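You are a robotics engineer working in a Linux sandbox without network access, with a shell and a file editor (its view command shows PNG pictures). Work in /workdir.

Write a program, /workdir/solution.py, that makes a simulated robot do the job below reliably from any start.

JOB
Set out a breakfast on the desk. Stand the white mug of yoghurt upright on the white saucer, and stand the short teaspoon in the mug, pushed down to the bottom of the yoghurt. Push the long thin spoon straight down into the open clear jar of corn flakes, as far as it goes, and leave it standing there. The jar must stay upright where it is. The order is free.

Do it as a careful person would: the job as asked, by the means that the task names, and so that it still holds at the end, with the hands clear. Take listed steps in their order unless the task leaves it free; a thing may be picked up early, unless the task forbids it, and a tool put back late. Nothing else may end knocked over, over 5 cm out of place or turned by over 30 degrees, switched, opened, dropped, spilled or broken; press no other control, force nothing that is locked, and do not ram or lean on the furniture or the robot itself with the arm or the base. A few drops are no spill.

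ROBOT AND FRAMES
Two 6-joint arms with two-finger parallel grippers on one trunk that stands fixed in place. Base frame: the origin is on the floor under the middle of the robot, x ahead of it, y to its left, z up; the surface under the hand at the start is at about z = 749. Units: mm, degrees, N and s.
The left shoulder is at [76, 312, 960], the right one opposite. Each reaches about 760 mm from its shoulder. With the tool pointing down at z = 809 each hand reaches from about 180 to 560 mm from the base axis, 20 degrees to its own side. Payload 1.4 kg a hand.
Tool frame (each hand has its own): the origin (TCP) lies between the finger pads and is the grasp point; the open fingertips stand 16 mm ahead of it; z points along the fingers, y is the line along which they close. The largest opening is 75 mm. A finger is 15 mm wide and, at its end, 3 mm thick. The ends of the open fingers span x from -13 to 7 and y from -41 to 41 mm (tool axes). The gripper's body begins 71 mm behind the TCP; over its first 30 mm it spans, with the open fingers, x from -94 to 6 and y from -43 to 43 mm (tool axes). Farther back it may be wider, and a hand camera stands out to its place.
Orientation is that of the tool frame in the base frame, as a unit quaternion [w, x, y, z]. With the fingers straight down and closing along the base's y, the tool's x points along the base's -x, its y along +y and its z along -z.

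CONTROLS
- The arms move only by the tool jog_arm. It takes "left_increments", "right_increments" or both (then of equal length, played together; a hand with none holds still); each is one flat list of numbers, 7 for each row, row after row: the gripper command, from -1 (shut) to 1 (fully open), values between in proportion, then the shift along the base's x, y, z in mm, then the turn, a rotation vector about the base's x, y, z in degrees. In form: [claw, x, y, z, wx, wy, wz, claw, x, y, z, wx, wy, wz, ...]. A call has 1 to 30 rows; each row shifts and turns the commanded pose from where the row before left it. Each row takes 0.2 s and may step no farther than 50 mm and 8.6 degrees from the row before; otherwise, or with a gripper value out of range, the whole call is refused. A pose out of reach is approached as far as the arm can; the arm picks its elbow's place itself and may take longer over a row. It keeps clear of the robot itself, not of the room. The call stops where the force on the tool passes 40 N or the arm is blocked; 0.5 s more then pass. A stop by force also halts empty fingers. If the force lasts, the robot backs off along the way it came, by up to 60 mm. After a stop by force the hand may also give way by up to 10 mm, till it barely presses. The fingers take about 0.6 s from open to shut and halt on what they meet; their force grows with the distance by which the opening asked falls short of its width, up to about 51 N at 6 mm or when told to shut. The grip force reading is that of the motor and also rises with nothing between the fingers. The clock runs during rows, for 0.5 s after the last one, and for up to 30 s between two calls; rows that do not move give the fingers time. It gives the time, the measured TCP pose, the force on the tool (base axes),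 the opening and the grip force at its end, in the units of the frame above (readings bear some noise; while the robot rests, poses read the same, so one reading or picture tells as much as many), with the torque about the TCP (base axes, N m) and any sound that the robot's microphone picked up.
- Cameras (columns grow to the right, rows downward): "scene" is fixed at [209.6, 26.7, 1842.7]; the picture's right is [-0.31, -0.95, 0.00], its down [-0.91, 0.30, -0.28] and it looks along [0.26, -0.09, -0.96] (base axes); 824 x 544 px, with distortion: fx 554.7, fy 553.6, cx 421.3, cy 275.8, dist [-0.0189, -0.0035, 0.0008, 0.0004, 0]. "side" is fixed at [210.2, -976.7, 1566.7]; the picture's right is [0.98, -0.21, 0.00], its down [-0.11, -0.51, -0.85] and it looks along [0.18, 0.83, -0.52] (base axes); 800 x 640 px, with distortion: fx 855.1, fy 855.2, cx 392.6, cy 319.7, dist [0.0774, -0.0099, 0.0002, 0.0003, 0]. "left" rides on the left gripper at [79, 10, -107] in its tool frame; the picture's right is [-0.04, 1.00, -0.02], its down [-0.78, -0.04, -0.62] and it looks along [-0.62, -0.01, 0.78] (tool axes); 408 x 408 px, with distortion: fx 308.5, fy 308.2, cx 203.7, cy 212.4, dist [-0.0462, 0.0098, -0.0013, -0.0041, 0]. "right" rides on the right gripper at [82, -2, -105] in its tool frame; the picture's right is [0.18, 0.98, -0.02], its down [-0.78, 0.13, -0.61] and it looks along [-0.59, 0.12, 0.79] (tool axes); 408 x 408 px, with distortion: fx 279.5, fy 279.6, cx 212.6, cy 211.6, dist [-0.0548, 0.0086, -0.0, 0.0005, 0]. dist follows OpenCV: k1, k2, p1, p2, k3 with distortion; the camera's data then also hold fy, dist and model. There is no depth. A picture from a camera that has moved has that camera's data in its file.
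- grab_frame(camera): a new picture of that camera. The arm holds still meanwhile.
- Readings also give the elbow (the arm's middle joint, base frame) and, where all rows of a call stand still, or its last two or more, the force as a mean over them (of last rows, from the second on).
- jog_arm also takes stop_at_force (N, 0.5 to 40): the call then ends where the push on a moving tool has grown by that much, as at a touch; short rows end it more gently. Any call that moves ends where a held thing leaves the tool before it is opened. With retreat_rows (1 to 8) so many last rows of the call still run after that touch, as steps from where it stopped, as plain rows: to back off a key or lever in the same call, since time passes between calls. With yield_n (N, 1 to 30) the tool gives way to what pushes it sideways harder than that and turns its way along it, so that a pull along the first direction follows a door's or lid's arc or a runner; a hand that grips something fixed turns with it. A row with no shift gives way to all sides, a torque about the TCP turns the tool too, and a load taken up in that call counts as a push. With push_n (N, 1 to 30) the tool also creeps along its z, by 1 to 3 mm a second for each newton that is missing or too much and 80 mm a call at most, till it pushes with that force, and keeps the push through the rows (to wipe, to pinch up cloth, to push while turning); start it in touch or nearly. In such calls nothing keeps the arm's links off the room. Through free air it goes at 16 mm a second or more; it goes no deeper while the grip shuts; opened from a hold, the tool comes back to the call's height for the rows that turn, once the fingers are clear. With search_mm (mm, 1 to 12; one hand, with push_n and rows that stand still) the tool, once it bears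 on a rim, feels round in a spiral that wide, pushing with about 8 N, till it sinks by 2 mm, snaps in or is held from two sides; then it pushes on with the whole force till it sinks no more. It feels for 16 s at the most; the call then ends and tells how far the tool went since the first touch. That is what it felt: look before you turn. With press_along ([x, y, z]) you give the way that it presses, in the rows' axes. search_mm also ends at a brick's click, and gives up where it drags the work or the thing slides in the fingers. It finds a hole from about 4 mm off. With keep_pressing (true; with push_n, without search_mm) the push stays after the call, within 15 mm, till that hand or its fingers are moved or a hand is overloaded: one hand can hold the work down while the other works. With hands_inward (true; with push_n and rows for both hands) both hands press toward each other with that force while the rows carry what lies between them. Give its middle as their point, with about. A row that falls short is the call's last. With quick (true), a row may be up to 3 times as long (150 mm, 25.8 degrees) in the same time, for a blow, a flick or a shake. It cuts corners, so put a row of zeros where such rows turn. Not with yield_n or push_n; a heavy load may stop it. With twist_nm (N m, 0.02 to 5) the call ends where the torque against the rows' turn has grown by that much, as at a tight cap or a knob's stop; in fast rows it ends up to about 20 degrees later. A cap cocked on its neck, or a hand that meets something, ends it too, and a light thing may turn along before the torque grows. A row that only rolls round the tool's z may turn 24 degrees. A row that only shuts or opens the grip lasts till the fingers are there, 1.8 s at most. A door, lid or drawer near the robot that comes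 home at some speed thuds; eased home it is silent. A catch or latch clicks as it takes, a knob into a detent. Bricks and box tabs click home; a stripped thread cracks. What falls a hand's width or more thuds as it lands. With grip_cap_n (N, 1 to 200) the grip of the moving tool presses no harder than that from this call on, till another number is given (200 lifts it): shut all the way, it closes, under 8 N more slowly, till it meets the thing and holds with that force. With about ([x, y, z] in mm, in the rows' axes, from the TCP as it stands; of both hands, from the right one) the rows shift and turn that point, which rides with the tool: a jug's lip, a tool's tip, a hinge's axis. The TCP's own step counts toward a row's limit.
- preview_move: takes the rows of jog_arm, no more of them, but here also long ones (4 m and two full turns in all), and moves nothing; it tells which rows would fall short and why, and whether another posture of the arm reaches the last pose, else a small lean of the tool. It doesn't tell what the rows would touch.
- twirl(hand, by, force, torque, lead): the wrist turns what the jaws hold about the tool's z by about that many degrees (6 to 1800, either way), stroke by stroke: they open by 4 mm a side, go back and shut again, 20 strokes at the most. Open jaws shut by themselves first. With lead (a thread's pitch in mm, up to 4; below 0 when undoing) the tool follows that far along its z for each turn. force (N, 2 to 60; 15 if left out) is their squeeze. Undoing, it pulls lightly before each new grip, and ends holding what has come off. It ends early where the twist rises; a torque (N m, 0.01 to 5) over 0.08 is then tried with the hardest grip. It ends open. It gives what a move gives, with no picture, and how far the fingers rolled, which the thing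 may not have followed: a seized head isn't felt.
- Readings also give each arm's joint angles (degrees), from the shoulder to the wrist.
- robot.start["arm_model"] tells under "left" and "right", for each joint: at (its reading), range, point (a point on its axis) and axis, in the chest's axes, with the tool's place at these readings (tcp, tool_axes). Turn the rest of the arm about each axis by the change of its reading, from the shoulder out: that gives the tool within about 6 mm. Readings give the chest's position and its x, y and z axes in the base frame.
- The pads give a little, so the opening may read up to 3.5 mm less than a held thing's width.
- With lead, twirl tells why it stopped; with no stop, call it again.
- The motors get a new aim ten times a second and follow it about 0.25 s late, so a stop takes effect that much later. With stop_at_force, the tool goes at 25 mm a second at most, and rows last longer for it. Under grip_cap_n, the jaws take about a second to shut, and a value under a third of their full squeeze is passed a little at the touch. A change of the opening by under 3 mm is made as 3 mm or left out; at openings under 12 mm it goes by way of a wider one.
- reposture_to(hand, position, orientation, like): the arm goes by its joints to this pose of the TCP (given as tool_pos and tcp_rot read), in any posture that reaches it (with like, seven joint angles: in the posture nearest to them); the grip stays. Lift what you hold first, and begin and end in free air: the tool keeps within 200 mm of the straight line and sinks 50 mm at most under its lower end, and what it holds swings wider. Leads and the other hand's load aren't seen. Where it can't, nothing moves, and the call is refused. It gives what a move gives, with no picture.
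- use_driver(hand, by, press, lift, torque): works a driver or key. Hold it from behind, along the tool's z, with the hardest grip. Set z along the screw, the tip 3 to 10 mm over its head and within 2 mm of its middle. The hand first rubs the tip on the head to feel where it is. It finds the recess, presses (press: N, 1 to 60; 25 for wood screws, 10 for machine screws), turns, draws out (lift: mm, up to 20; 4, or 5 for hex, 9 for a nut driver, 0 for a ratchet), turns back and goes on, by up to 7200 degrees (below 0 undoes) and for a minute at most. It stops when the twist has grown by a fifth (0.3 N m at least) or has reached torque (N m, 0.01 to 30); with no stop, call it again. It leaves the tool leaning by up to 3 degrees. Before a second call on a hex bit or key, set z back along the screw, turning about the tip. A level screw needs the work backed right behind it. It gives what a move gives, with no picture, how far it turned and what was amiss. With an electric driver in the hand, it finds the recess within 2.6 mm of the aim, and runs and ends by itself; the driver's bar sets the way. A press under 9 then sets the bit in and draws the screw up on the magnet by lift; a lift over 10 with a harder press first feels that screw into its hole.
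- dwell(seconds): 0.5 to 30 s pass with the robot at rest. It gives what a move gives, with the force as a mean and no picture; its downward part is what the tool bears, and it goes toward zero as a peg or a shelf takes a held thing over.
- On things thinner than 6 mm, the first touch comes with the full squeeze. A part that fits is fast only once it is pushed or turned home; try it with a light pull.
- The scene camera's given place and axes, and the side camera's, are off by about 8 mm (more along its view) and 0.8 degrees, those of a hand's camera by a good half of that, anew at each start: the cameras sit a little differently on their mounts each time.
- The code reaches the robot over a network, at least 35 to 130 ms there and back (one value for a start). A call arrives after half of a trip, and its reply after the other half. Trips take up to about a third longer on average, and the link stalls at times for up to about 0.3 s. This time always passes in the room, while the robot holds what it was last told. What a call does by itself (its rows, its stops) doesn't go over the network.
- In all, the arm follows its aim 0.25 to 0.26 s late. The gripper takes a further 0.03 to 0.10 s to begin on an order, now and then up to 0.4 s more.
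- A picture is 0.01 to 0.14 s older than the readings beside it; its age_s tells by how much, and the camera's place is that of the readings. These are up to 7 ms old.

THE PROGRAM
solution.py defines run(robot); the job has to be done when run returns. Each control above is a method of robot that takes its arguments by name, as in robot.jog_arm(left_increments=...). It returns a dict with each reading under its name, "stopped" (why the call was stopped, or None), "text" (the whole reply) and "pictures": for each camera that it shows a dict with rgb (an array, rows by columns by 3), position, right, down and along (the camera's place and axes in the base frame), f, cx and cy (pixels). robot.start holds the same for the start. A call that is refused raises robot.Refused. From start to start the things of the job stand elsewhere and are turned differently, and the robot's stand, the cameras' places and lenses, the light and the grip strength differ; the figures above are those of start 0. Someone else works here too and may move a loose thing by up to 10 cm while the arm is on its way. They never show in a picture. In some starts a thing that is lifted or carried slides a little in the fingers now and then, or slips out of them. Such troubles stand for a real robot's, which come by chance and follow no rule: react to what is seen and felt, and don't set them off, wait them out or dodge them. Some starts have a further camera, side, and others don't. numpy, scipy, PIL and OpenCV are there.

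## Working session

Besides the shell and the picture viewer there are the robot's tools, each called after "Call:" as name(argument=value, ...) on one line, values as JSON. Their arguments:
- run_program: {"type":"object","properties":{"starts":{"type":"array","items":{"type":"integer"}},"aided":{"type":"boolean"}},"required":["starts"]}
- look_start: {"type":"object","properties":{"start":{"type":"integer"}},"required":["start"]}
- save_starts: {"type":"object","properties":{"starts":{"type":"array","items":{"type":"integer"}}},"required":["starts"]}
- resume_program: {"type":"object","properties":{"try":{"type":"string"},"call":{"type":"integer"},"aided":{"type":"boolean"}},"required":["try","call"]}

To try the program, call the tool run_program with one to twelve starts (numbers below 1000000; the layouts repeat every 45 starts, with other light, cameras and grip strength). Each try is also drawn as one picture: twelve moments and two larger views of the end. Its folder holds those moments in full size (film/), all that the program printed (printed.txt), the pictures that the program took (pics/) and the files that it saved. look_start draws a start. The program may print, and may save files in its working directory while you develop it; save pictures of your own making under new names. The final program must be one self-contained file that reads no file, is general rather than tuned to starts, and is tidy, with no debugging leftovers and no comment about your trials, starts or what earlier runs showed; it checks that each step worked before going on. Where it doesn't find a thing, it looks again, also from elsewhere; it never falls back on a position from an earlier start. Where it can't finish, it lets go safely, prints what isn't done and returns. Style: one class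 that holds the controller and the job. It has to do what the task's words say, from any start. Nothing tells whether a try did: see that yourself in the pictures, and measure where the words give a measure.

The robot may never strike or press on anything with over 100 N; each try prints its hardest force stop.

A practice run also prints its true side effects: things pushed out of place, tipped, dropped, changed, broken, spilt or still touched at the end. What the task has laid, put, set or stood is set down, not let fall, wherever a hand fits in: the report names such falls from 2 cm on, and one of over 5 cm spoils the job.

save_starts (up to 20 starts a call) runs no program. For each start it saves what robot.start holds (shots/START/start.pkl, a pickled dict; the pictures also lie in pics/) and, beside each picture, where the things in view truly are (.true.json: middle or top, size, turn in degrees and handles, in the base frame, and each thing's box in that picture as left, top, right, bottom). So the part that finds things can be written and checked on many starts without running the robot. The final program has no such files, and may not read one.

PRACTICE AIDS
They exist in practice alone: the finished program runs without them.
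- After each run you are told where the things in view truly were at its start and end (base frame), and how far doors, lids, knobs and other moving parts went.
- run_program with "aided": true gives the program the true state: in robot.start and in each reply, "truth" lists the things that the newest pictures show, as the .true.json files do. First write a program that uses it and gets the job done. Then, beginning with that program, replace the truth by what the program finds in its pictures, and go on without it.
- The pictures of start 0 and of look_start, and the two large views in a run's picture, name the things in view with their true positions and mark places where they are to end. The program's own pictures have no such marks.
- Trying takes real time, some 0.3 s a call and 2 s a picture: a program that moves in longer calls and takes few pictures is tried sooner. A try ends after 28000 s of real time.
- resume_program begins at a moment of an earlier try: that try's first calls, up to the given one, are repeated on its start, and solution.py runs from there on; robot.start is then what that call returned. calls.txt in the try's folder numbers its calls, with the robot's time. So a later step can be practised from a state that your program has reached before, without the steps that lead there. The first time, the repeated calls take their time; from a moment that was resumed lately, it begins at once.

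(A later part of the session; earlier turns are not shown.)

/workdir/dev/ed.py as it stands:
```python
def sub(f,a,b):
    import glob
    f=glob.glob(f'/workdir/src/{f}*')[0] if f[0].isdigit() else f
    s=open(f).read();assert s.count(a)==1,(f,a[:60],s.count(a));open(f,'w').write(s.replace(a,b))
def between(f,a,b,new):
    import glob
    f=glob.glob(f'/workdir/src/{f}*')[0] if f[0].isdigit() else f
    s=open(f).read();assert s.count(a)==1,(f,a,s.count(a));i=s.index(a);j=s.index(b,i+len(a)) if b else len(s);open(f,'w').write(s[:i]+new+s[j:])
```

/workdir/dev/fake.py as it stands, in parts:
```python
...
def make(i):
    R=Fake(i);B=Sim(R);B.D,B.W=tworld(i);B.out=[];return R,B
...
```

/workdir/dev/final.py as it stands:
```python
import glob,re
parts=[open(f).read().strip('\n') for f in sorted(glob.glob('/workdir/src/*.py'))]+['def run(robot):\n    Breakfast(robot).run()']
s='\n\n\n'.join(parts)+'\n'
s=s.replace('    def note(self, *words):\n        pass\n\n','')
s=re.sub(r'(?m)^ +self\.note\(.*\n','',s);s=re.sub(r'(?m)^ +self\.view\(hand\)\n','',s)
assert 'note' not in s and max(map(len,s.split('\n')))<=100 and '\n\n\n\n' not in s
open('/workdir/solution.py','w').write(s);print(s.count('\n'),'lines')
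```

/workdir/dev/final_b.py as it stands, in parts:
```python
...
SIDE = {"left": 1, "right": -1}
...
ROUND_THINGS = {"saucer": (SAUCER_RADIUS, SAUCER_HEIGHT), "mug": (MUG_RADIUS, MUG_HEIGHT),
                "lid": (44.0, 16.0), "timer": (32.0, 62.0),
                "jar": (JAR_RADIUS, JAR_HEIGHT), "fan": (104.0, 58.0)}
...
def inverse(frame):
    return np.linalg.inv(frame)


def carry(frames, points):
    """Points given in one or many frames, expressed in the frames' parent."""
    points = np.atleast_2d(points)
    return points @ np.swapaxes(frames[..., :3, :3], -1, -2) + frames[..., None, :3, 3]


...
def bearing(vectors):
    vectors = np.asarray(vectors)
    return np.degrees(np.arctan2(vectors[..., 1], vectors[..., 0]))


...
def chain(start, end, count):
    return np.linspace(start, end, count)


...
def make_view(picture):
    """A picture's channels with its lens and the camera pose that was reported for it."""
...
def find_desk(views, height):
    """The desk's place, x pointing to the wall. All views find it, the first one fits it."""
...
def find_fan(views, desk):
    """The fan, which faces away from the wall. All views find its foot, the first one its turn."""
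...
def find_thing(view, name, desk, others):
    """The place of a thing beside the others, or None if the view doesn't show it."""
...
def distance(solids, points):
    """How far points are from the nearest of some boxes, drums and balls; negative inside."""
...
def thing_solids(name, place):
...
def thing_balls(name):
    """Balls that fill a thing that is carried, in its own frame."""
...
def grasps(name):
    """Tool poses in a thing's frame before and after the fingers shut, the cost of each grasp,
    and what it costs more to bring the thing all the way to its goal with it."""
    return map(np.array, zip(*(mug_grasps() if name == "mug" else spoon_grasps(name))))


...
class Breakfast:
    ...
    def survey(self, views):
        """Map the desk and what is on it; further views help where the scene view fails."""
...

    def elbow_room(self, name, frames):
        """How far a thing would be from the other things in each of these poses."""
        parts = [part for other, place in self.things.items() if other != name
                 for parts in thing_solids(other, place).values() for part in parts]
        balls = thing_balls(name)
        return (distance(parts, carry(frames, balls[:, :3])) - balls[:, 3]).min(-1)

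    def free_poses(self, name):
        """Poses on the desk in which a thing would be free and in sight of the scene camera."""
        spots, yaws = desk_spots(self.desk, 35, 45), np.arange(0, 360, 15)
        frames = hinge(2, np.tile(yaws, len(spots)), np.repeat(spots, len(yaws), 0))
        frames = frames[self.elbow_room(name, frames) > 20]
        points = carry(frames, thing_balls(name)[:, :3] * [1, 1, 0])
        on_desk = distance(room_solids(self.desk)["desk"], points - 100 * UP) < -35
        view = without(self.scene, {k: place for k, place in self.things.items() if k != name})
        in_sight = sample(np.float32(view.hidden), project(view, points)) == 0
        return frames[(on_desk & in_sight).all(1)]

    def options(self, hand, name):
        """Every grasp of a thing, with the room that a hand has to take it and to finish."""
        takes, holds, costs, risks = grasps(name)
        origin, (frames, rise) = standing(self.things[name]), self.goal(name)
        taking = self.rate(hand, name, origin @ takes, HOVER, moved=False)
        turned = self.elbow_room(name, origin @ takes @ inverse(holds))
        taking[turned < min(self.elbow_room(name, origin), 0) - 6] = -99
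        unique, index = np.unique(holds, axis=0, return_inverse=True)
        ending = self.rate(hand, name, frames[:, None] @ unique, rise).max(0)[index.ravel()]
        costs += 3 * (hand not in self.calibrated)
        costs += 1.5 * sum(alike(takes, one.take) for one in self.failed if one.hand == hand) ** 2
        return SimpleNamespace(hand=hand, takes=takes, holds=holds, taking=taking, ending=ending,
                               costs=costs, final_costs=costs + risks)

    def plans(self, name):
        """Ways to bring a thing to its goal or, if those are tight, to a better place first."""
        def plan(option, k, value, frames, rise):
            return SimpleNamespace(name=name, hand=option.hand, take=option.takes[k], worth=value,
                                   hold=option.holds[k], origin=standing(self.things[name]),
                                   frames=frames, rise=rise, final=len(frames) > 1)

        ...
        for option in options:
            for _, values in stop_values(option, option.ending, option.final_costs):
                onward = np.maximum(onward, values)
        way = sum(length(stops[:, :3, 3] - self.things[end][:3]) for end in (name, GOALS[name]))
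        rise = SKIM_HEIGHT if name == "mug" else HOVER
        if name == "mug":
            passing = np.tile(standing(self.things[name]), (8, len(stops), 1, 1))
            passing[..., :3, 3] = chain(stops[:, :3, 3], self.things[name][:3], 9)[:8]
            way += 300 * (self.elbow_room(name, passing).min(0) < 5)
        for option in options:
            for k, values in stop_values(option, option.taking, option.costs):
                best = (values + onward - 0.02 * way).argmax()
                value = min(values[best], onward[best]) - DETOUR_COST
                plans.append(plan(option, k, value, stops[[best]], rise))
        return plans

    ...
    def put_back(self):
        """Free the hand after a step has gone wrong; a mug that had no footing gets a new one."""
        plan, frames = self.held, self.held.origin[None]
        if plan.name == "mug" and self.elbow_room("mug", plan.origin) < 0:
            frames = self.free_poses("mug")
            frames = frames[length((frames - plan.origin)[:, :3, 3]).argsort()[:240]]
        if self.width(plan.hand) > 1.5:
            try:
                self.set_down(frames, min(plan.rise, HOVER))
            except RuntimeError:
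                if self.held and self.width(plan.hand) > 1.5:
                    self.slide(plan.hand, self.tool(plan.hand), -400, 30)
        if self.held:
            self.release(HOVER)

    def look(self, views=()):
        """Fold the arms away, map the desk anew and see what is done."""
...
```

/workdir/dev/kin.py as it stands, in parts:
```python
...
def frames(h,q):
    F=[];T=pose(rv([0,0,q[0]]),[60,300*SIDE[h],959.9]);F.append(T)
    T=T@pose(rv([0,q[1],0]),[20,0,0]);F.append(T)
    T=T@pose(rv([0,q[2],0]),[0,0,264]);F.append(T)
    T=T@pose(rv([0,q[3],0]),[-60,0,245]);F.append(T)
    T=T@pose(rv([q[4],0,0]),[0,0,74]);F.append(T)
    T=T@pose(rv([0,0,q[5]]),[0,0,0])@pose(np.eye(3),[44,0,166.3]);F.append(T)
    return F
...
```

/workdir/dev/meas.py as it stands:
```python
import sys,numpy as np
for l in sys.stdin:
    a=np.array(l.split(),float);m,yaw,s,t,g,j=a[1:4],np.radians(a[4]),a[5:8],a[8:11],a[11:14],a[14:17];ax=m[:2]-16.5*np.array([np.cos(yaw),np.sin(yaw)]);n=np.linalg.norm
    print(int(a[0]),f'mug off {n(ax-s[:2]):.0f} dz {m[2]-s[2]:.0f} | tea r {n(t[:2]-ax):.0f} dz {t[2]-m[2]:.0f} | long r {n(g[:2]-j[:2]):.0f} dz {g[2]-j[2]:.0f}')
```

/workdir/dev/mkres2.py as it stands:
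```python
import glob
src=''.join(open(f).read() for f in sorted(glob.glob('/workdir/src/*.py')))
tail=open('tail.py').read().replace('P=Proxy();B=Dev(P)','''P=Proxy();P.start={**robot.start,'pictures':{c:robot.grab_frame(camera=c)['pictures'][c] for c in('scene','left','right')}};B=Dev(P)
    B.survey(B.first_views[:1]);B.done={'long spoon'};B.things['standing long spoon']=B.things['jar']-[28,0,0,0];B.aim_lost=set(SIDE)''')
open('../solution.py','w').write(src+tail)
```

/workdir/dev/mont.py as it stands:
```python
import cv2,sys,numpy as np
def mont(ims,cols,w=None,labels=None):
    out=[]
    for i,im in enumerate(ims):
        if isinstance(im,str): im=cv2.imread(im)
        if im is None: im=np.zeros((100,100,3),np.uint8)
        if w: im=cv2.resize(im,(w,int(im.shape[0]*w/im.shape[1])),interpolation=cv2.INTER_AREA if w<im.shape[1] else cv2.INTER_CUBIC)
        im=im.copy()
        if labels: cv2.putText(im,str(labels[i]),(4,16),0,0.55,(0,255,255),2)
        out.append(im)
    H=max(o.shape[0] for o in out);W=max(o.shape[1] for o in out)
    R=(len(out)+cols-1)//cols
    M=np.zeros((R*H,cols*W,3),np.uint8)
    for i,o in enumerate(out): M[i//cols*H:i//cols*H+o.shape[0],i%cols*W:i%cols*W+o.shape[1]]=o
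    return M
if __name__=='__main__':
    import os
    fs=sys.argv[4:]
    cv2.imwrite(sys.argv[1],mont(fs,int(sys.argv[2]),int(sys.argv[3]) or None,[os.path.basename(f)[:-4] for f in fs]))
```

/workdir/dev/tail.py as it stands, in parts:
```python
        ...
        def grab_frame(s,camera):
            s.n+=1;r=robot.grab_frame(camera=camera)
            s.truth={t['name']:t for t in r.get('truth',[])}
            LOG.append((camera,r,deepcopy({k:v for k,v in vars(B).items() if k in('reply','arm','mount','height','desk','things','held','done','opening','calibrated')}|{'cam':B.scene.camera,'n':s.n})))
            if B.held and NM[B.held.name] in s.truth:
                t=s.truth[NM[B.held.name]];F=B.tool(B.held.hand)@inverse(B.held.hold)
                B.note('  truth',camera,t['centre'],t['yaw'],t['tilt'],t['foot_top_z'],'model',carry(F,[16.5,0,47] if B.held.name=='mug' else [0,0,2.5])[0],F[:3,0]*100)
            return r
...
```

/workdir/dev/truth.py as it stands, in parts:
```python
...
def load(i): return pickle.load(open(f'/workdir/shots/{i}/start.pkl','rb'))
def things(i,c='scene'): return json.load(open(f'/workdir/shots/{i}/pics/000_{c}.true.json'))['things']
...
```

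```bash
cd /workdir; cat src/25_scene.py; ls runs/049_start849445 runs/049_start849445/film; sed -n 296,345p runs/049_start849445/calls.txt | tr '\n' ';'
```

```text
def bulk(name, place):
    """Points round each convex part of a thing."""
    frame = standing(place)
    if name in SPOON_LENGTH:
        half = SPOON_LENGTH[name] / 2
        parts = [lattice([-half, half], [-10, 10], [3])]
    elif name == "cupboard":
        parts = [lattice(*chain(*CUPBOARD, 6).T)]
    elif name == "fan":
        head = [np.vstack([ring(r, x)[:, [2, 0, 1]] for r, x in rings]) + FAN_HUB * UP
                for rings in (((134, 37), (100, 77), (100, -3)), ((54, -10), (50, -115)))]
        parts = head + [ring(104, 5), np.vstack([ring(25, 0), ring(25, FAN_HUB)]) - [35, 0, 0]]
    else:
        radius, height = DRUMS[name]
        parts = [np.vstack([ring(radius, 0), ring(radius, height)])]
        if name == "mug":
            parts.append(lattice([39, 72], [-7, 7], [20, 80]))
    return [carry(frame, part) for part in parts]


def find_desk(views, height):
    """The desk's place, x pointing to the wall. All views find it, the first one fits it."""
    spots = lattice(np.arange(0, 950, 26), np.arange(-900, 900, 26), [height])
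    pales = [values_at(view, view.channels[..., PALE], spots) for view in views]
    wood = spots[np.any([pale < np.nanpercentile(pale, [3, 70]) @ [0.6, 0.4] for pale in pales], 0)]

    def cover(places):
        return np.hstack([(abs(carry(frames, wood)[..., :2]) < DESK_HALF).all(2).mean(1)
                          for frames in np.array_split(inverse(standing(places)), 60)])

    def score(places):
        edges = [agreement(view, template("desk", 20), standing(places)) for view in views]
        return cover(places) + np.mean(edges, 0) + 0.5 * match(views[0], "desk", places, 9)

    places = lattice(np.arange(350, 750, 12), np.arange(-560, 560, 12), [height],
                     np.arange(-62, 63, 2))
    places = places[abs(places[:, 3] - bearing(places)) < 24]
    places = places[np.argsort(-cover(places))[:3000]]
    place = climb(score, places[score(places).argmax()], [6, 6, 0, 1], 3)
    return refine(views[0], "desk", place, 6).place


def desk_spots(desk, step, border):
    half = DESK_HALF - border
    local = lattice(np.arange(-half[0], half[0], step), np.arange(-half[1], half[1], step), [0])
    return carry(standing(desk), local)


def values_at(view, image, points):
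    pixels = project(view, points)
    return np.concatenate([sample(image, pixels[None, k:k + 30000])[0]
                           for k in range(0, len(pixels), 30000)])


def find_round(view, name, desk, others):
    """Search the desk for a round thing, away from the other things."""
    spots = desk_spots(desk, 6, 25)
    for other, place in others.items():
        if other in ROUND_THINGS:
            apart = ROUND_THINGS[other][0] + ROUND_THINGS[name][0] - 15
            spots = spots[length(spots[:, :2] - place[:2]) > apart]
    return search(view, name, np.c_[spots, np.zeros(len(spots))], 5)


def find_mug(view, desk, others):
    """Search the desk and the saucer for the mug; its yaw is that of its handle."""
    on_desk = find_round(view, "mug", desk, others)
    found = on_desk if on_desk.fit > LEAST_FIT["mug"] else None
    if "saucer" in others:
        offsets = lattice(range(-36, 37, 3), range(-36, 37, 3), [FLOORS["saucer"]], [0])
        on_saucer = search(view, "mug from above", others["saucer"] + offsets, 3)
        if on_saucer.fit > max(0.5 * on_desk.score, 0.25):
            found = on_saucer
    if found is None:
        return None
    yaws = np.arange(-180, 180, 2.0)
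    score = agreement(view, template("handle", 0), hinge(2, yaws, found.place[:3]))
    return np.r_[found.place[:3], yaws[sum(np.roll(score, k) for k in range(-3, 4)).argmax()]]


def find_spoon(view, name, desk):
    """Search the desk for a lying spoon, starting from its thin bright streaks."""
    size = int(32 * view.focal[0] / length(desk[:3] - view.camera[:3, 3])) | 1
    disc = cv2.getStructuringElement(cv2.MORPH_ELLIPSE, (size, size))
    streaks = cv2.morphologyEx(view.channels[..., WHITE], cv2.MORPH_TOPHAT, disc)
    spots = desk_spots(desk, 3, 0)
    strength = np.nan_to_num(values_at(view, streaks * (view.hidden == 0), spots))
    spots = spots[np.argsort(-strength)[:900]]
    yaws = np.arange(-180, 180, 4.0)
    places = np.c_[np.repeat(spots, len(yaws), 0), np.tile(yaws, len(spots))]
    return search(view, name, places, 4)


def fan_marks(view, desk):
    """How much each pixel looks like the fan's wire cage, and like its dark foot and motor."""
    image = visible_channels(view)
    wood = np.nanmedian(values_at(view, image, desk_spots(desk, 15, 0)), 0)
    light = view.channels[..., LIGHT]
    busy = cv2.blur(np.minimum(abs(light - cv2.medianBlur(light, 5)), 0.2), (9, 9))
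    grey = (image[..., PALE] - wood[PALE] - 0.2) / 0.1
    return np.tanh(np.minimum([(busy - 0.04) / 0.02, (wood[LIGHT] + 0.1 - light) / 0.2], grey))


def find_fan(views, desk):
    """The fan, which faces away from the wall. All views find its foot, the first one its turn."""
    spots, yaws = desk_spots(desk, 12, 75), desk[3] + np.arange(110, 251, 20)
    views = [view for view in views if (values_at(view, np.float32(view.hidden), spots) == 0).any()]
    marks = [fan_marks(view, desk) for view in views]
    cage = np.vstack([ring(r, x, -20, 200, 12)[:, [2, 0, 1]] for r, x in ((125, 37), (100, 62))])
    motor = lattice([-100, -75, -50], [-35, 0, 35], [0, 25])

    def likeness(view, wires, dark, frames):
        parts = ((wires, cage + FAN_HUB * UP), (np.fmax(dark, 0.5 * wires), motor + FAN_HUB * UP),
                 (np.fmax(dark, wires), ring(92, 8, count=18)))
        looks = [sample(mark, project(view, carry(frames, points))) for mark, points in parts]
        rim = votes(view, template("fan", 10), frames)
        return np.nan_to_num(np.hstack(looks)).mean(1) + np.nan_to_num(rim).mean(1)

    def score(places):
        return sum(likeness(view, *mark, standing(places)) for view, mark in zip(views, marks))

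    def cover(place):
        (wires, dark), inside = marks[0], without(views[0], {"fan": place}).hidden > 0
        return np.nansum(np.maximum(wires, 0.3 * np.minimum(dark, 0))[inside])

    places = np.c_[np.repeat(spots, len(yaws), 0), np.tile(yaws, len(spots))]
    foot = climb(score, places[score(places).argmax()], [6, 6, 0, 5], 4)[:3]
    return max((np.r_[foot, yaw] for yaw in np.arange(yaws[0], yaws[-1], 4)), key=cover)


def without(view, things):
    """A copy of a view in which these things are masked."""
    hidden = view.hidden.copy()
    for name, place in things.items():
        for part in bulk(name, place):
            cv2.fillConvexPoly(hidden, cv2.convexHull(np.int32(project(view, part).round())), 1)
    return SimpleNamespace(**{**vars(view), "hidden": hidden})


def find_thing(view, name, desk, others):
    """The place of a thing beside the others, or None if the view doesn't show it."""
    if name in SPOON_LENGTH:
        found = find_spoon(without(view, others), name, desk)
        least_seen = 0.4 if found.fit > 0.83 and f"standing {name}" not in others else 0.9
        return found.place if found.unbroken and found.seen > least_seen else None
    if name == "mug":
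        return find_mug(view, desk, others)
    if name == "jar" and "lid" in others:
        view = without(view, {"lid": others["lid"]})
    found = find_round(view, name, desk, others)
    return found.place if (found.score if name == "jar" else found.fit) > LEAST_FIT[name] else None


def finger_template(opening, gap):
    """The outline of the dark fingers as the hand camera sees it, in the tool frame."""
    rows = []
    for side in (-1, 1):
        mirror, out = np.array([1, side, 1]), [0, side * opening / 2, 0]
        for points, normal in ((chain((-8, 0.1, 14), (-40, 1.7, -22), 8), (0, -1, 0)),
                               (chain((6, 1.6, 16), (6, 2.4, 16), 4), (1, 0, 0.6)),
                               (chain((6, 3.2, 14), (6, 5.7, 0), 5), (0, 1, 0)),
                               (chain((6, 7.3, -10), (6, 21.5, -44), 8), (0, 1, 0))):
            rows.append(edge(points * mirror + out, normal * mirror, gap, LIGHT, -0.4))
    return np.vstack(rows)


def find_fingers(view, mount, opening):
    """How far the fingers lie from where the camera's mount puts them, and how well they fit."""
    view = SimpleNamespace(**{**vars(view), "camera": mount, "hidden": 0 * view.hidden})

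    def score(gap, shifts):
        frames = hinge(2, np.zeros(len(shifts)), shifts)
        return agreement(view, finger_template(opening, gap), frames) - 2e-4 * length(shifts) ** 2

    shift = np.zeros(3)
    for gap in (2.0, 1.0, 0.5):
        shift = climb(partial(score, gap), shift, [2 * gap] * 3)
    return shift, agreement(view, finger_template(opening, 1.0), pose(shift=shift)[None])[0]


runs/049_start849445:
calls.txt
film
film.png
pics
printed.txt
solution.py

runs/049_start849445/film:
00_0s.png
01_62s.png
02_104s.png
03_153s.png
04_230s.png
05_298s.png
06_414s.png
07_469s.png
08_559s.png
09_629s.png
10_688s.png
11_770s.png
296 561.2 s jog_arm;297 561.3 s grab_frame;298 570.7 s jog_arm;299 577.7 s jog_arm;300 580.1 s jog_arm;301 581.3 s jog_arm;302 581.4 s grab_frame;303 581.5 s grab_frame;304 583.1 s jog_arm;305 584.3 s jog_arm;306 585.3 s jog_arm;307 586.3 s jog_arm;308 587.2 s jog_arm;309 588.2 s jog_arm;310 589.4 s jog_arm;311 591.2 s jog_arm;312 592.6 s jog_arm;313 594.0 s jog_arm;314 595.2 s jog_arm;315 596.3 s jog_arm;316 597.3 s jog_arm;317 604.4 s jog_arm;318 605.6 s jog_arm;319 606.6 s jog_arm;320 607.9 s jog_arm;321 609.0 s jog_arm;322 610.0 s jog_arm;323 611.0 s jog_arm;324 612.0 s jog_arm;325 613.0 s jog_arm;326 614.0 s jog_arm;327 615.1 s jog_arm;328 617.1 s jog_arm;329 618.3 s jog_arm;330 619.5 s jog_arm;331 620.8 s jog_arm;332 627.5 s jog_arm;333 628.5 s jog_arm;334 628.6 s grab_frame;335 638.5 s jog_arm;336 645.2 s jog_arm;337 646.3 s jog_arm;338 646.4 s grab_frame;339 646.5 s grab_frame;340 648.0 s jog_arm;341 649.1 s jog_arm;342 650.1 s jog_arm;343 651.1 s jog_arm;344 652.9 s jog_arm;345 654.9 s jog_arm;
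```

View /workdir/runs/049_start849445/pics/338_left.png

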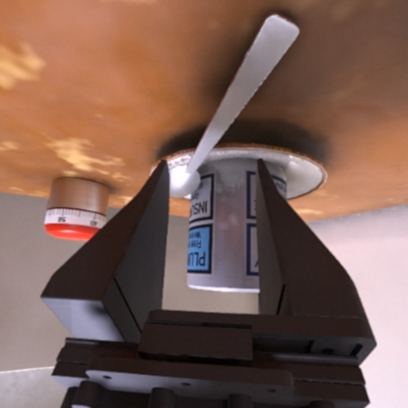

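```bash
cd /workdir; cat > solution.py <<'E'
def run(robot):
    s=robot.start
    print({k:s[k] for k in s if k.startswith('left')})
    for c in ('scene','left','side'):
        robot.grab_frame(camera=c)
E
cd dev; export OMP_NUM_THREADS=1; cat > g30.py <<'E'
from lib import *
import json
def pic(f):
    p=json.load(open(f+'.json'));p['rgb']=cv2.imread(f+'.png')[...,::-1];return p
d='../runs/049_start849445/pics/'
v=make_view(pic(d+'332_scene'));desk=find_desk([v,make_view(pic(d+'000_side'))],749.)
for n in (305,332,370):
    v=make_view(pic(d+f'{n}_scene'));found={'fan':find_fan([v],desk)}
    for name in [*ROUND_THINGS,'teaspoon']:
        if name not in found:
            p=find_thing(v,name,desk,found)
            if p is not None: found[name]=p
    print(n,{k:found.get(k) for k in ('saucer','mug','teaspoon')})
E
python3 g30.py
```

```text
305 {'saucer': array([ 579. , -138.6,  749. ,    0. ]), 'mug': array([ 578.7, -139.3,  758. ,  -46. ]), 'teaspoon': array([428.6, -98.7, 749. , -59.5])}
332 {'saucer': array([ 578.8, -138.6,  749. ,    0. ]), 'mug': array([ 579.1, -139.3,  758. ,  -46. ]), 'teaspoon': array([522.3, -84.5, 749. , 274.3])}
370 {'saucer': array([ 683.4, -117.3,  749. ,    0. ]), 'mug': array([ 693.6, -118.6,  758. ,  -86. ]), 'teaspoon': array([457.8, -67.6, 749. ,  15.4])}
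```

Call:
resume_program(try="049_start849445", call=316)

```text
start 849445: the program ran to its end; ended at 598 s after 3 calls; force stops 0; side effects: saucer was pushed out of place; teaspoon is still touched; picture: runs/050_start849445/film.png
truly, at the start (base frame, mm): 
truly, at the end (base frame, mm): diner mug middle [698.0, -157.0, 805.0], turned -86.0 degrees; saucer middle [685.0, -140.0, 759.0], turned 173.0 degrees; teaspoon middle [536.0, -97.0, 806.0], turned -51.0 degrees; soda spoon middle [555.0, 37.0, 860.0], turned -20.0 degrees; corn flakes jar middle [581.0, 31.0, 824.0], turned 77.0 degrees; desk drawer middle [490.0, 42.0, 641.0], slid to 0.0 (shut 0.0, open 300.0); dial middle [466.0, -305.0, 796.0], turned to 0.0 degrees (shut 0.0, open 355.0); kitchen timer middle [466.0, -305.0, 766.0], turned -92.0 degrees; corn flakes jar cap middle [768.0, 37.0, 757.0], turned 142.0 degrees; desk fan speed dial middle [570.0, 202.0, 796.0], turned to 0.0 degrees (shut 0.0, open 120.0); desk fan middle [612.0, 258.0, 948.0], turned -38.0 degrees; desk fan vanes middle [587.0, 225.0, 1014.0], turned to 0.0 degrees (shut 0.0, open 180.0)
truly, parts that move: dial turns from 0 (shut) to 355 (open) degrees: 0 at the start, 0 to 0 on the way, 0 at the end; desk fan vanes turns from 0 (shut) to 180 (open) degrees: 0 at the start, 0 to 0 on the way, 0 at the end; desk fan speed dial turns from 0 (shut) to 120 (open) degrees: 0 at the start, 0 to 0 on the way, 0 at the end; desk drawer slides from 0 (shut) to 300 (open) mm: 0 at the start, 0 to 0 on the way, 0 at the end; first aid cabinet door turns from 0 (shut) to 105 (open) degrees: 0 at the start, 0 to 0 on the way, 0 at the end
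{'left_tool_pos': [524.3, -74.3, 803.1], 'left_tcp_rot': [0.248, 0.409, 0.864, -0.157], 'left_contact_force': [0.2, -0.3, -3.0], 'left_torque': [-0.06, -0.01, -0.02], 'left_width': 11.2, 'left_gripper_force': 51.1, 'left_joint angles': [36.4, 64.1, 0.0, 50.6, 33.0, 78.3, -10.8], 'left_elbow': [267.1, 147.0, 1075.0], "left joints allow a turn about the tool's z of": [110.0, -130.0]}
```

Call:
resume_program(try="049_start849445", call=310)

```text
start 849445: the program ran to its end; ended at 590 s after 3 calls; force stops 0; side effects: the hand isn't clear of teaspoon; picture: runs/051_start849445/film.png
truly, at the start (base frame, mm): 
truly, at the end (base frame, mm): diner mug middle [593.0, -173.0, 805.0], turned -48.0 degrees; saucer middle [580.0, -162.0, 759.0], turned -160.0 degrees; teaspoon middle [524.0, -106.0, 768.0], turned -85.0 degrees; soda spoon middle [555.0, 37.0, 860.0], turned -20.0 degrees; corn flakes jar middle [581.0, 31.0, 824.0], turned 77.0 degrees; desk drawer middle [490.0, 42.0, 641.0], slid to 0.0 (shut 0.0, open 300.0); kitchen timer middle [466.0, -305.0, 766.0], turned -92.0 degrees; dial middle [466.0, -305.0, 796.0], turned to 0.0 degrees (shut 0.0, open 355.0); corn flakes jar cap middle [768.0, 37.0, 757.0], turned 142.0 degrees; desk fan speed dial middle [570.0, 202.0, 796.0], turned to 0.0 degrees (shut 0.0, open 120.0); desk fan middle [612.0, 258.0, 948.0], turned -38.0 degrees; desk fan vanes middle [587.0, 225.0, 1014.0], turned to 0.0 degrees (shut 0.0, open 180.0)
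truly, parts that move: dial turns from 0 (shut) to 355 (open) degrees: 0 at the start, 0 to 0 on the way, 0 at the end; desk fan vanes turns from 0 (shut) to 180 (open) degrees: 0 at the start, 0 to 0 on the way, 0 at the end; desk fan speed dial turns from 0 (shut) to 120 (open) degrees: 0 at the start, 0 to 0 on the way, 0 at the end; desk drawer slides from 0 (shut) to 300 (open) mm: 0 at the start, 0 to 0 on the way, 0 at the end; first aid cabinet door turns from 0 (shut) to 105 (open) degrees: 0 at the start, 0 to 0 on the way, 0 at the end
{'left_tool_pos': [523.7, -74.2, 764.0], 'left_tcp_rot': [0.249, 0.408, 0.864, -0.158], 'left_contact_force': [-6.0, 4.0, 2.3], 'left_torque': [0.02, -0.03, 0.02], 'left_width': 43.9, 'left_gripper_force': 0.0, 'left_joint angles': [36.4, 67.0, 0.0, 54.1, 26.4, 78.2, -10.6], 'left_elbow': [272.1, 144.0, 1063.0], "left joints allow a turn about the tool's z of": [110.0, -130.0]}
```

Call:
resume_program(try="049_start849445", call=311)

```text
start 849445: the program ran to its end; ended at 591 s after 3 calls; force stops 0; side effects: saucer was pushed out of place; teaspoon is still touched; picture: runs/052_start849445/film.png
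truly, at the start (base frame, mm): 
truly, at the end (base frame, mm): diner mug middle [698.0, -157.0, 805.0], turned -86.0 degrees; saucer middle [685.0, -140.0, 759.0], turned 173.0 degrees; teaspoon middle [529.0, -103.0, 768.0], turned -52.0 degrees; soda spoon middle [555.0, 37.0, 860.0], turned -20.0 degrees; corn flakes jar middle [581.0, 31.0, 824.0], turned 77.0 degrees; desk drawer middle [490.0, 42.0, 641.0], slid to 0.0 (shut 0.0, open 300.0); kitchen timer middle [466.0, -305.0, 766.0], turned -92.0 degrees; dial middle [466.0, -305.0, 796.0], turned to 0.0 degrees (shut 0.0, open 355.0); corn flakes jar cap middle [768.0, 37.0, 757.0], turned 142.0 degrees; desk fan speed dial middle [570.0, 202.0, 796.0], turned to 0.0 degrees (shut 0.0, open 120.0); desk fan middle [612.0, 258.0, 948.0], turned -38.0 degrees; desk fan vanes middle [587.0, 225.0, 1014.0], turned to 0.0 degrees (shut 0.0, open 180.0)
truly, parts that move: desk drawer slides from 0 (shut) to 300 (open) mm: 0 at the start, 0 to 0 on the way, 0 at the end; dial turns from 0 (shut) to 355 (open) degrees: 0 at the start, 0 to 0 on the way, 0 at the end; desk fan speed dial turns from 0 (shut) to 120 (open) degrees: 0 at the start, 0 to 0 on the way, 0 at the end; desk fan vanes turns from 0 (shut) to 180 (open) degrees: 0 at the start, 0 to 0 on the way, 0 at the end
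{'left_tool_pos': [518.1, -78.9, 764.2], 'left_tcp_rot': [0.245, 0.413, 0.862, -0.162], 'left_contact_force': [-0.3, -0.9, 2.7], 'left_mean force': [-0.26, -0.67, 3.17], 'left_torque': [0.05, 0.06, -0.07], 'left_width': 11.2, 'left_gripper_force': 50.9, 'left_joint angles': [37.0, 66.9, 0.0, 54.2, 26.7, 77.8, -10.7], 'left_elbow': [269.9, 141.7, 1064.2], "left joints allow a turn about the tool's z of": [110.0, -130.0]}
```

```bash
cd /workdir/dev; export OMP_NUM_THREADS=1 OPENBLAS_NUM_THREADS=1; cp final_b.py ../solution.py
cat > g31.py <<'E'
from fake import *
R,B=make(13)
B.D=np.array([587.,42,749,0]);B.W={k:np.array(v,float) for k,v in dict(saucer=(580,-162,749,0),mug=(582,-161,758,-48),teaspoon=(524,-106,749,-85),jar=(581,31,749,0),lid=(768,37,749,0),timer=(466,-305,749,0),fan=(609,254,749,-128)).items()}
B.W['standing long spoon']=np.array([555.,37,749,0]);B.survey(B.first_views[:1]);B.look();B.calibrated=set(SIDE)
takes,holds,*_=grasps('teaspoon');turn=bearing((takes@inverse(holds))[:,:2,0]).round()
for h in SIDE:
    o=B.options(h,'teaspoon');print(h,'allowed pinches by turn',{int(t):int((o.taking[turn==t]>1).sum()) for t in np.unique(turn)})
p=max(B.plans('teaspoon'),key=lambda p:p.worth);print('plan',p.hand,p.final,p.worth,'turn',bearing((p.take@inverse(p.hold))[:2,0]))
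E
echo before; python3 g31.py
cat > e63.py <<'E'
from ed import *
between('40','''    def elbow_room(self, name, frames):''','''    def free_poses''','''    def gaps(self, name, frames):
        """How far a thing would be from each of the other things in each of these poses."""
        balls = thing_balls(name)
        centres = carry(frames, balls[:, :3])
        return np.stack([(distance(parts, centres) - balls[:, 3]).min(-1)
                         for other, place in self.things.items() if other != name
                         for parts in thing_solids(other, place).values()], -1)

''')
sub('40','frames = frames[self.elbow_room(name, frames) > 20]','frames = frames[self.gaps(name, frames).min(-1) > 20]')
sub('40','''        turned = self.elbow_room(name, origin @ takes @ inverse(holds))
        taking[turned < min(self.elbow_room(name, origin), 0) - 6] = -99
''','''        swing = self.gaps(name, chain(origin, origin @ takes @ inverse(holds), 4))
        strikes = (swing < np.minimum(swing[0] - 1, -6)).any((0, 2))
        taking[strikes] = -99
''')
sub('40','(self.elbow_room(name, passing).min(0) < 5)','(self.gaps(name, passing).min((0, 2)) < 5)')
sub('40','self.elbow_room("mug", plan.origin) < 0','self.gaps("mug", plan.origin).min() < 0')
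E
python3 e63.py; grep -c elbow_room ../src/*.py; echo after; python3 g31.py; python3 fake.py | cut -c1-130 | awk '$3!=3 || /!/ || /~-/ || /[LR]-/'
```

```text
before
left allowed pinches by turn {-40: 0, -28: 0, -16: 0, 0: 0, 16: 3, 28: 7, 40: 11}
right allowed pinches by turn {-40: 8, -28: 8, -16: 5, 0: 1, 16: 0, 28: 1, 40: 4}
plan left False -1.7416900634765629 turn 28.0
../src/00_head.py:0
../src/10_kin.py:0
../src/20_vis.py:0
../src/25_scene.py:0
../src/27_reg.py:0
../src/30_plan.py:0
../src/40_core.py:0
after
left allowed pinches by turn {-40: 0, -28: 0, -16: 0, 0: 0, 16: 0, 28: 0, 40: 0}
right allowed pinches by turn {-40: 8, -28: 8, -16: 5, 0: 1, 16: 0, 28: 0, 40: 0}
plan right False -5.311267089843748 turn -40.0
1 14s 3 call calr(1) !no hand has room to bring the long spoon to the jar |mR~14 |mR30 v30 |tR~20 |tR28 v30 |lR~-29 |lL~-9 |lL28 v
19 10s 3 call |lL~22 |lL28 v38 calr |mR~-5 |mR29 v18 |tR28 v34
```

```bash
cd /workdir/dev; python3 mkres2.py; grep -c "def gaps" ../solution.py
```

```text
1
```

Call:
resume_program(try="049_start849445", call=297, aided=true)

```text
start 849445: the program ran to its end; ended at 796 s after 127 calls; force stops 0; side effects: none; picture: runs/053_start849445/film.png
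truly, at the start (base frame, mm): 
truly, at the end (base frame, mm): diner mug middle [593.0, -173.0, 805.0], turned -48.0 degrees; saucer middle [580.0, -162.0, 759.0], turned -160.0 degrees; teaspoon middle [555.0, -165.0, 840.0], turned 11.0 degrees; soda spoon middle [555.0, 37.0, 860.0], turned -20.0 degrees; corn flakes jar middle [581.0, 31.0, 824.0], turned 77.0 degrees; desk fan vanes middle [587.0, 225.0, 1014.0], turned to 0.0 degrees (shut 0.0, open 180.0); dial middle [466.0, -305.0, 796.0], turned to 0.0 degrees (shut 0.0, open 355.0); kitchen timer middle [466.0, -305.0, 766.0], turned -92.0 degrees; desk fan middle [612.0, 258.0, 948.0], turned -38.0 degrees; desk fan speed dial middle [570.0, 202.0, 796.0], turned to 0.0 degrees (shut 0.0, open 120.0)
truly, parts that move: dial turns from 0 (shut) to 355 (open) degrees: 0 at the start, 0 to 0 on the way, 0 at the end; desk fan vanes turns from 0 (shut) to 180 (open) degrees: 0 at the start, 0 to 0 on the way, 0 at the end; desk fan speed dial turns from 0 (shut) to 120 (open) degrees: 0 at the start, 0 to 0 on the way, 0 at the end; desk drawer slides from 0 (shut) to 300 (open) mm: 0 at the start, 0 to 0 on the way, 0 at the end; first aid cabinet door turns from 0 (shut) to 105 (open) degrees: 0 at the start, 0 to 0 on the way, 0 at the end
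```

```bash
cd /workdir/dev; export OMP_NUM_THREADS=1; python3 brief.py 053 | cut -c1-220 | tail -6; python3 meas.py <<'E'
644464 575 -136 802 -134 583 -123 756 562 -135 835 592 78 857 615 65 821
178593 550 -85 813 130 561 -97 767 534 -106 847 622 78 867 646 83 832
759380 428 -129 807 -139 438 -121 762 420 -98 842 481 122 863 504 109 826
621047 471 -250 813 -141 481 -241 768 456 -233 848 540 -29 869 566 -34 832
247738 567 -200 800 -57 556 -185 755 532 -197 835 578 -15 855 600 0 819
118938 605 -138 798 -113 610 -123 753 585 -125 832 555 99 853 580 88 817
467109 448 -192 804 24 433 -199 759 408 -187 839 484 -28 859 507 -14 823
506045 470 286 816 -159 483 291 770 459 302 851 357 492 871 363 519 835
E
python3 final.py; cp ../solution.py final_c.py; rm -rf src_v8; cp -r ../src src_v8; diff final_b.py final_c.py; python3 -c "
import glob,random
used={int(d.split('start')[1].split('_')[0]) for d in glob.glob('../runs/*_start*')}|{int(d.split('/')[-1]) for d in glob.glob('../shots/*')}
random.seed(77);L=[508892,228640,626316,62314,989824,827456]+[random.randrange(10**6) for _ in range(4)];print(L,[s%45 for s in L],set(L)&used)"
```

```text
== 053:849445 lags [0.1 -0.4 0.4 -0.4 0.1 0.4] [-0.2 0.3 -0.7 0.6 -0.4 -0.1] lags [1.1 -0.9 1.3 -1. 1.4 0.8] [0.3 -0.5 0.4 -0.3 0.2 -0.1] off0.81 
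7 tea R~-9 z0.8 -59.3/16.7 off1.73 
28 tea R~-4 z0.8 -57.8/16.7 cl0.23 !33 the teaspoon is no longer where it was off1.87 
35 tea R~-5 z0.8 -57.8/16.7 cl0.42 down=0.6 shut=10.8 t170 t170 bottom=0.3 t170 off1.97 
74 tea R28 z1. -51.5/18. cl0.94 down=1.3 shut=10.8 t179 t85 touch=-0.1 bottom=-1.6 t85 off2.19
644464 mug off 4 dz 46 | tea r 27 dz 33 | long r 26 dz 36
178593 mug off 1 dz 46 | tea r 28 dz 34 | long r 25 dz 35
759380 mug off 4 dz 45 | tea r 29 dz 35 | long r 26 dz 37
621047 mug off 3 dz 45 | tea r 29 dz 35 | long r 26 dz 37
247738 mug off 2 dz 45 | tea r 28 dz 35 | long r 27 dz 36
118938 mug off 1 dz 45 | tea r 27 dz 34 | long r 27 dz 36
467109 mug off 0 dz 45 | tea r 28 dz 35 | long r 27 dz 36
506045 mug off 3 dz 46 | tea r 28 dz 35 | long r 28 dz 36
1458 lines
1118,1121c1118,1119
<     def elbow_room(self, name, frames):
<         """How far a thing would be from the other things in each of these poses."""
<         parts = [part for other, place in self.things.items() if other != name
<                  for parts in thing_solids(other, place).values() for part in parts]
---
>     def gaps(self, name, frames):
>         """How far a thing would be from each of the other things in each of these poses."""
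1123c1121,1124
<         return (distance(parts, carry(frames, balls[:, :3])) - balls[:, 3]).min(-1)
---
>         centres = carry(frames, balls[:, :3])
>         return np.stack([(distance(parts, centres) - balls[:, 3]).min(-1)
>                          for other, place in self.things.items() if other != name
>                          for parts in thing_solids(other, place).values()], -1)
1129c1130
<         frames = frames[self.elbow_room(name, frames) > 20]
---
>         frames = frames[self.gaps(name, frames).min(-1) > 20]
1141,1142c1142,1144
<         turned = self.elbow_room(name, origin @ takes @ inverse(holds))
<         taking[turned < min(self.elbow_room(name, origin), 0) - 6] = -99
---
>         swing = self.gaps(name, chain(origin, origin @ takes @ inverse(holds), 4))
>         strikes = (swing < np.minimum(swing[0] - 1, -6)).any((0, 2))
>         taking[strikes] = -99
1179c1181
<             way += 300 * (self.elbow_room(name, passing).min(0) < 5)
---
>             way += 300 * (self.gaps(name, passing).min((0, 2)) < 5)
1380c1382
<         if plan.name == "mug" and self.elbow_room("mug", plan.origin) < 0:
---
>         if plan.name == "mug" and self.gaps("mug", plan.origin).min() < 0:
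[508892, 228640, 626316, 62314, 989824, 827456, 837933, 265005, 341737, 206899] [32, 40, 6, 34, 4, 41, 33, 0, 7, 34] set()
```

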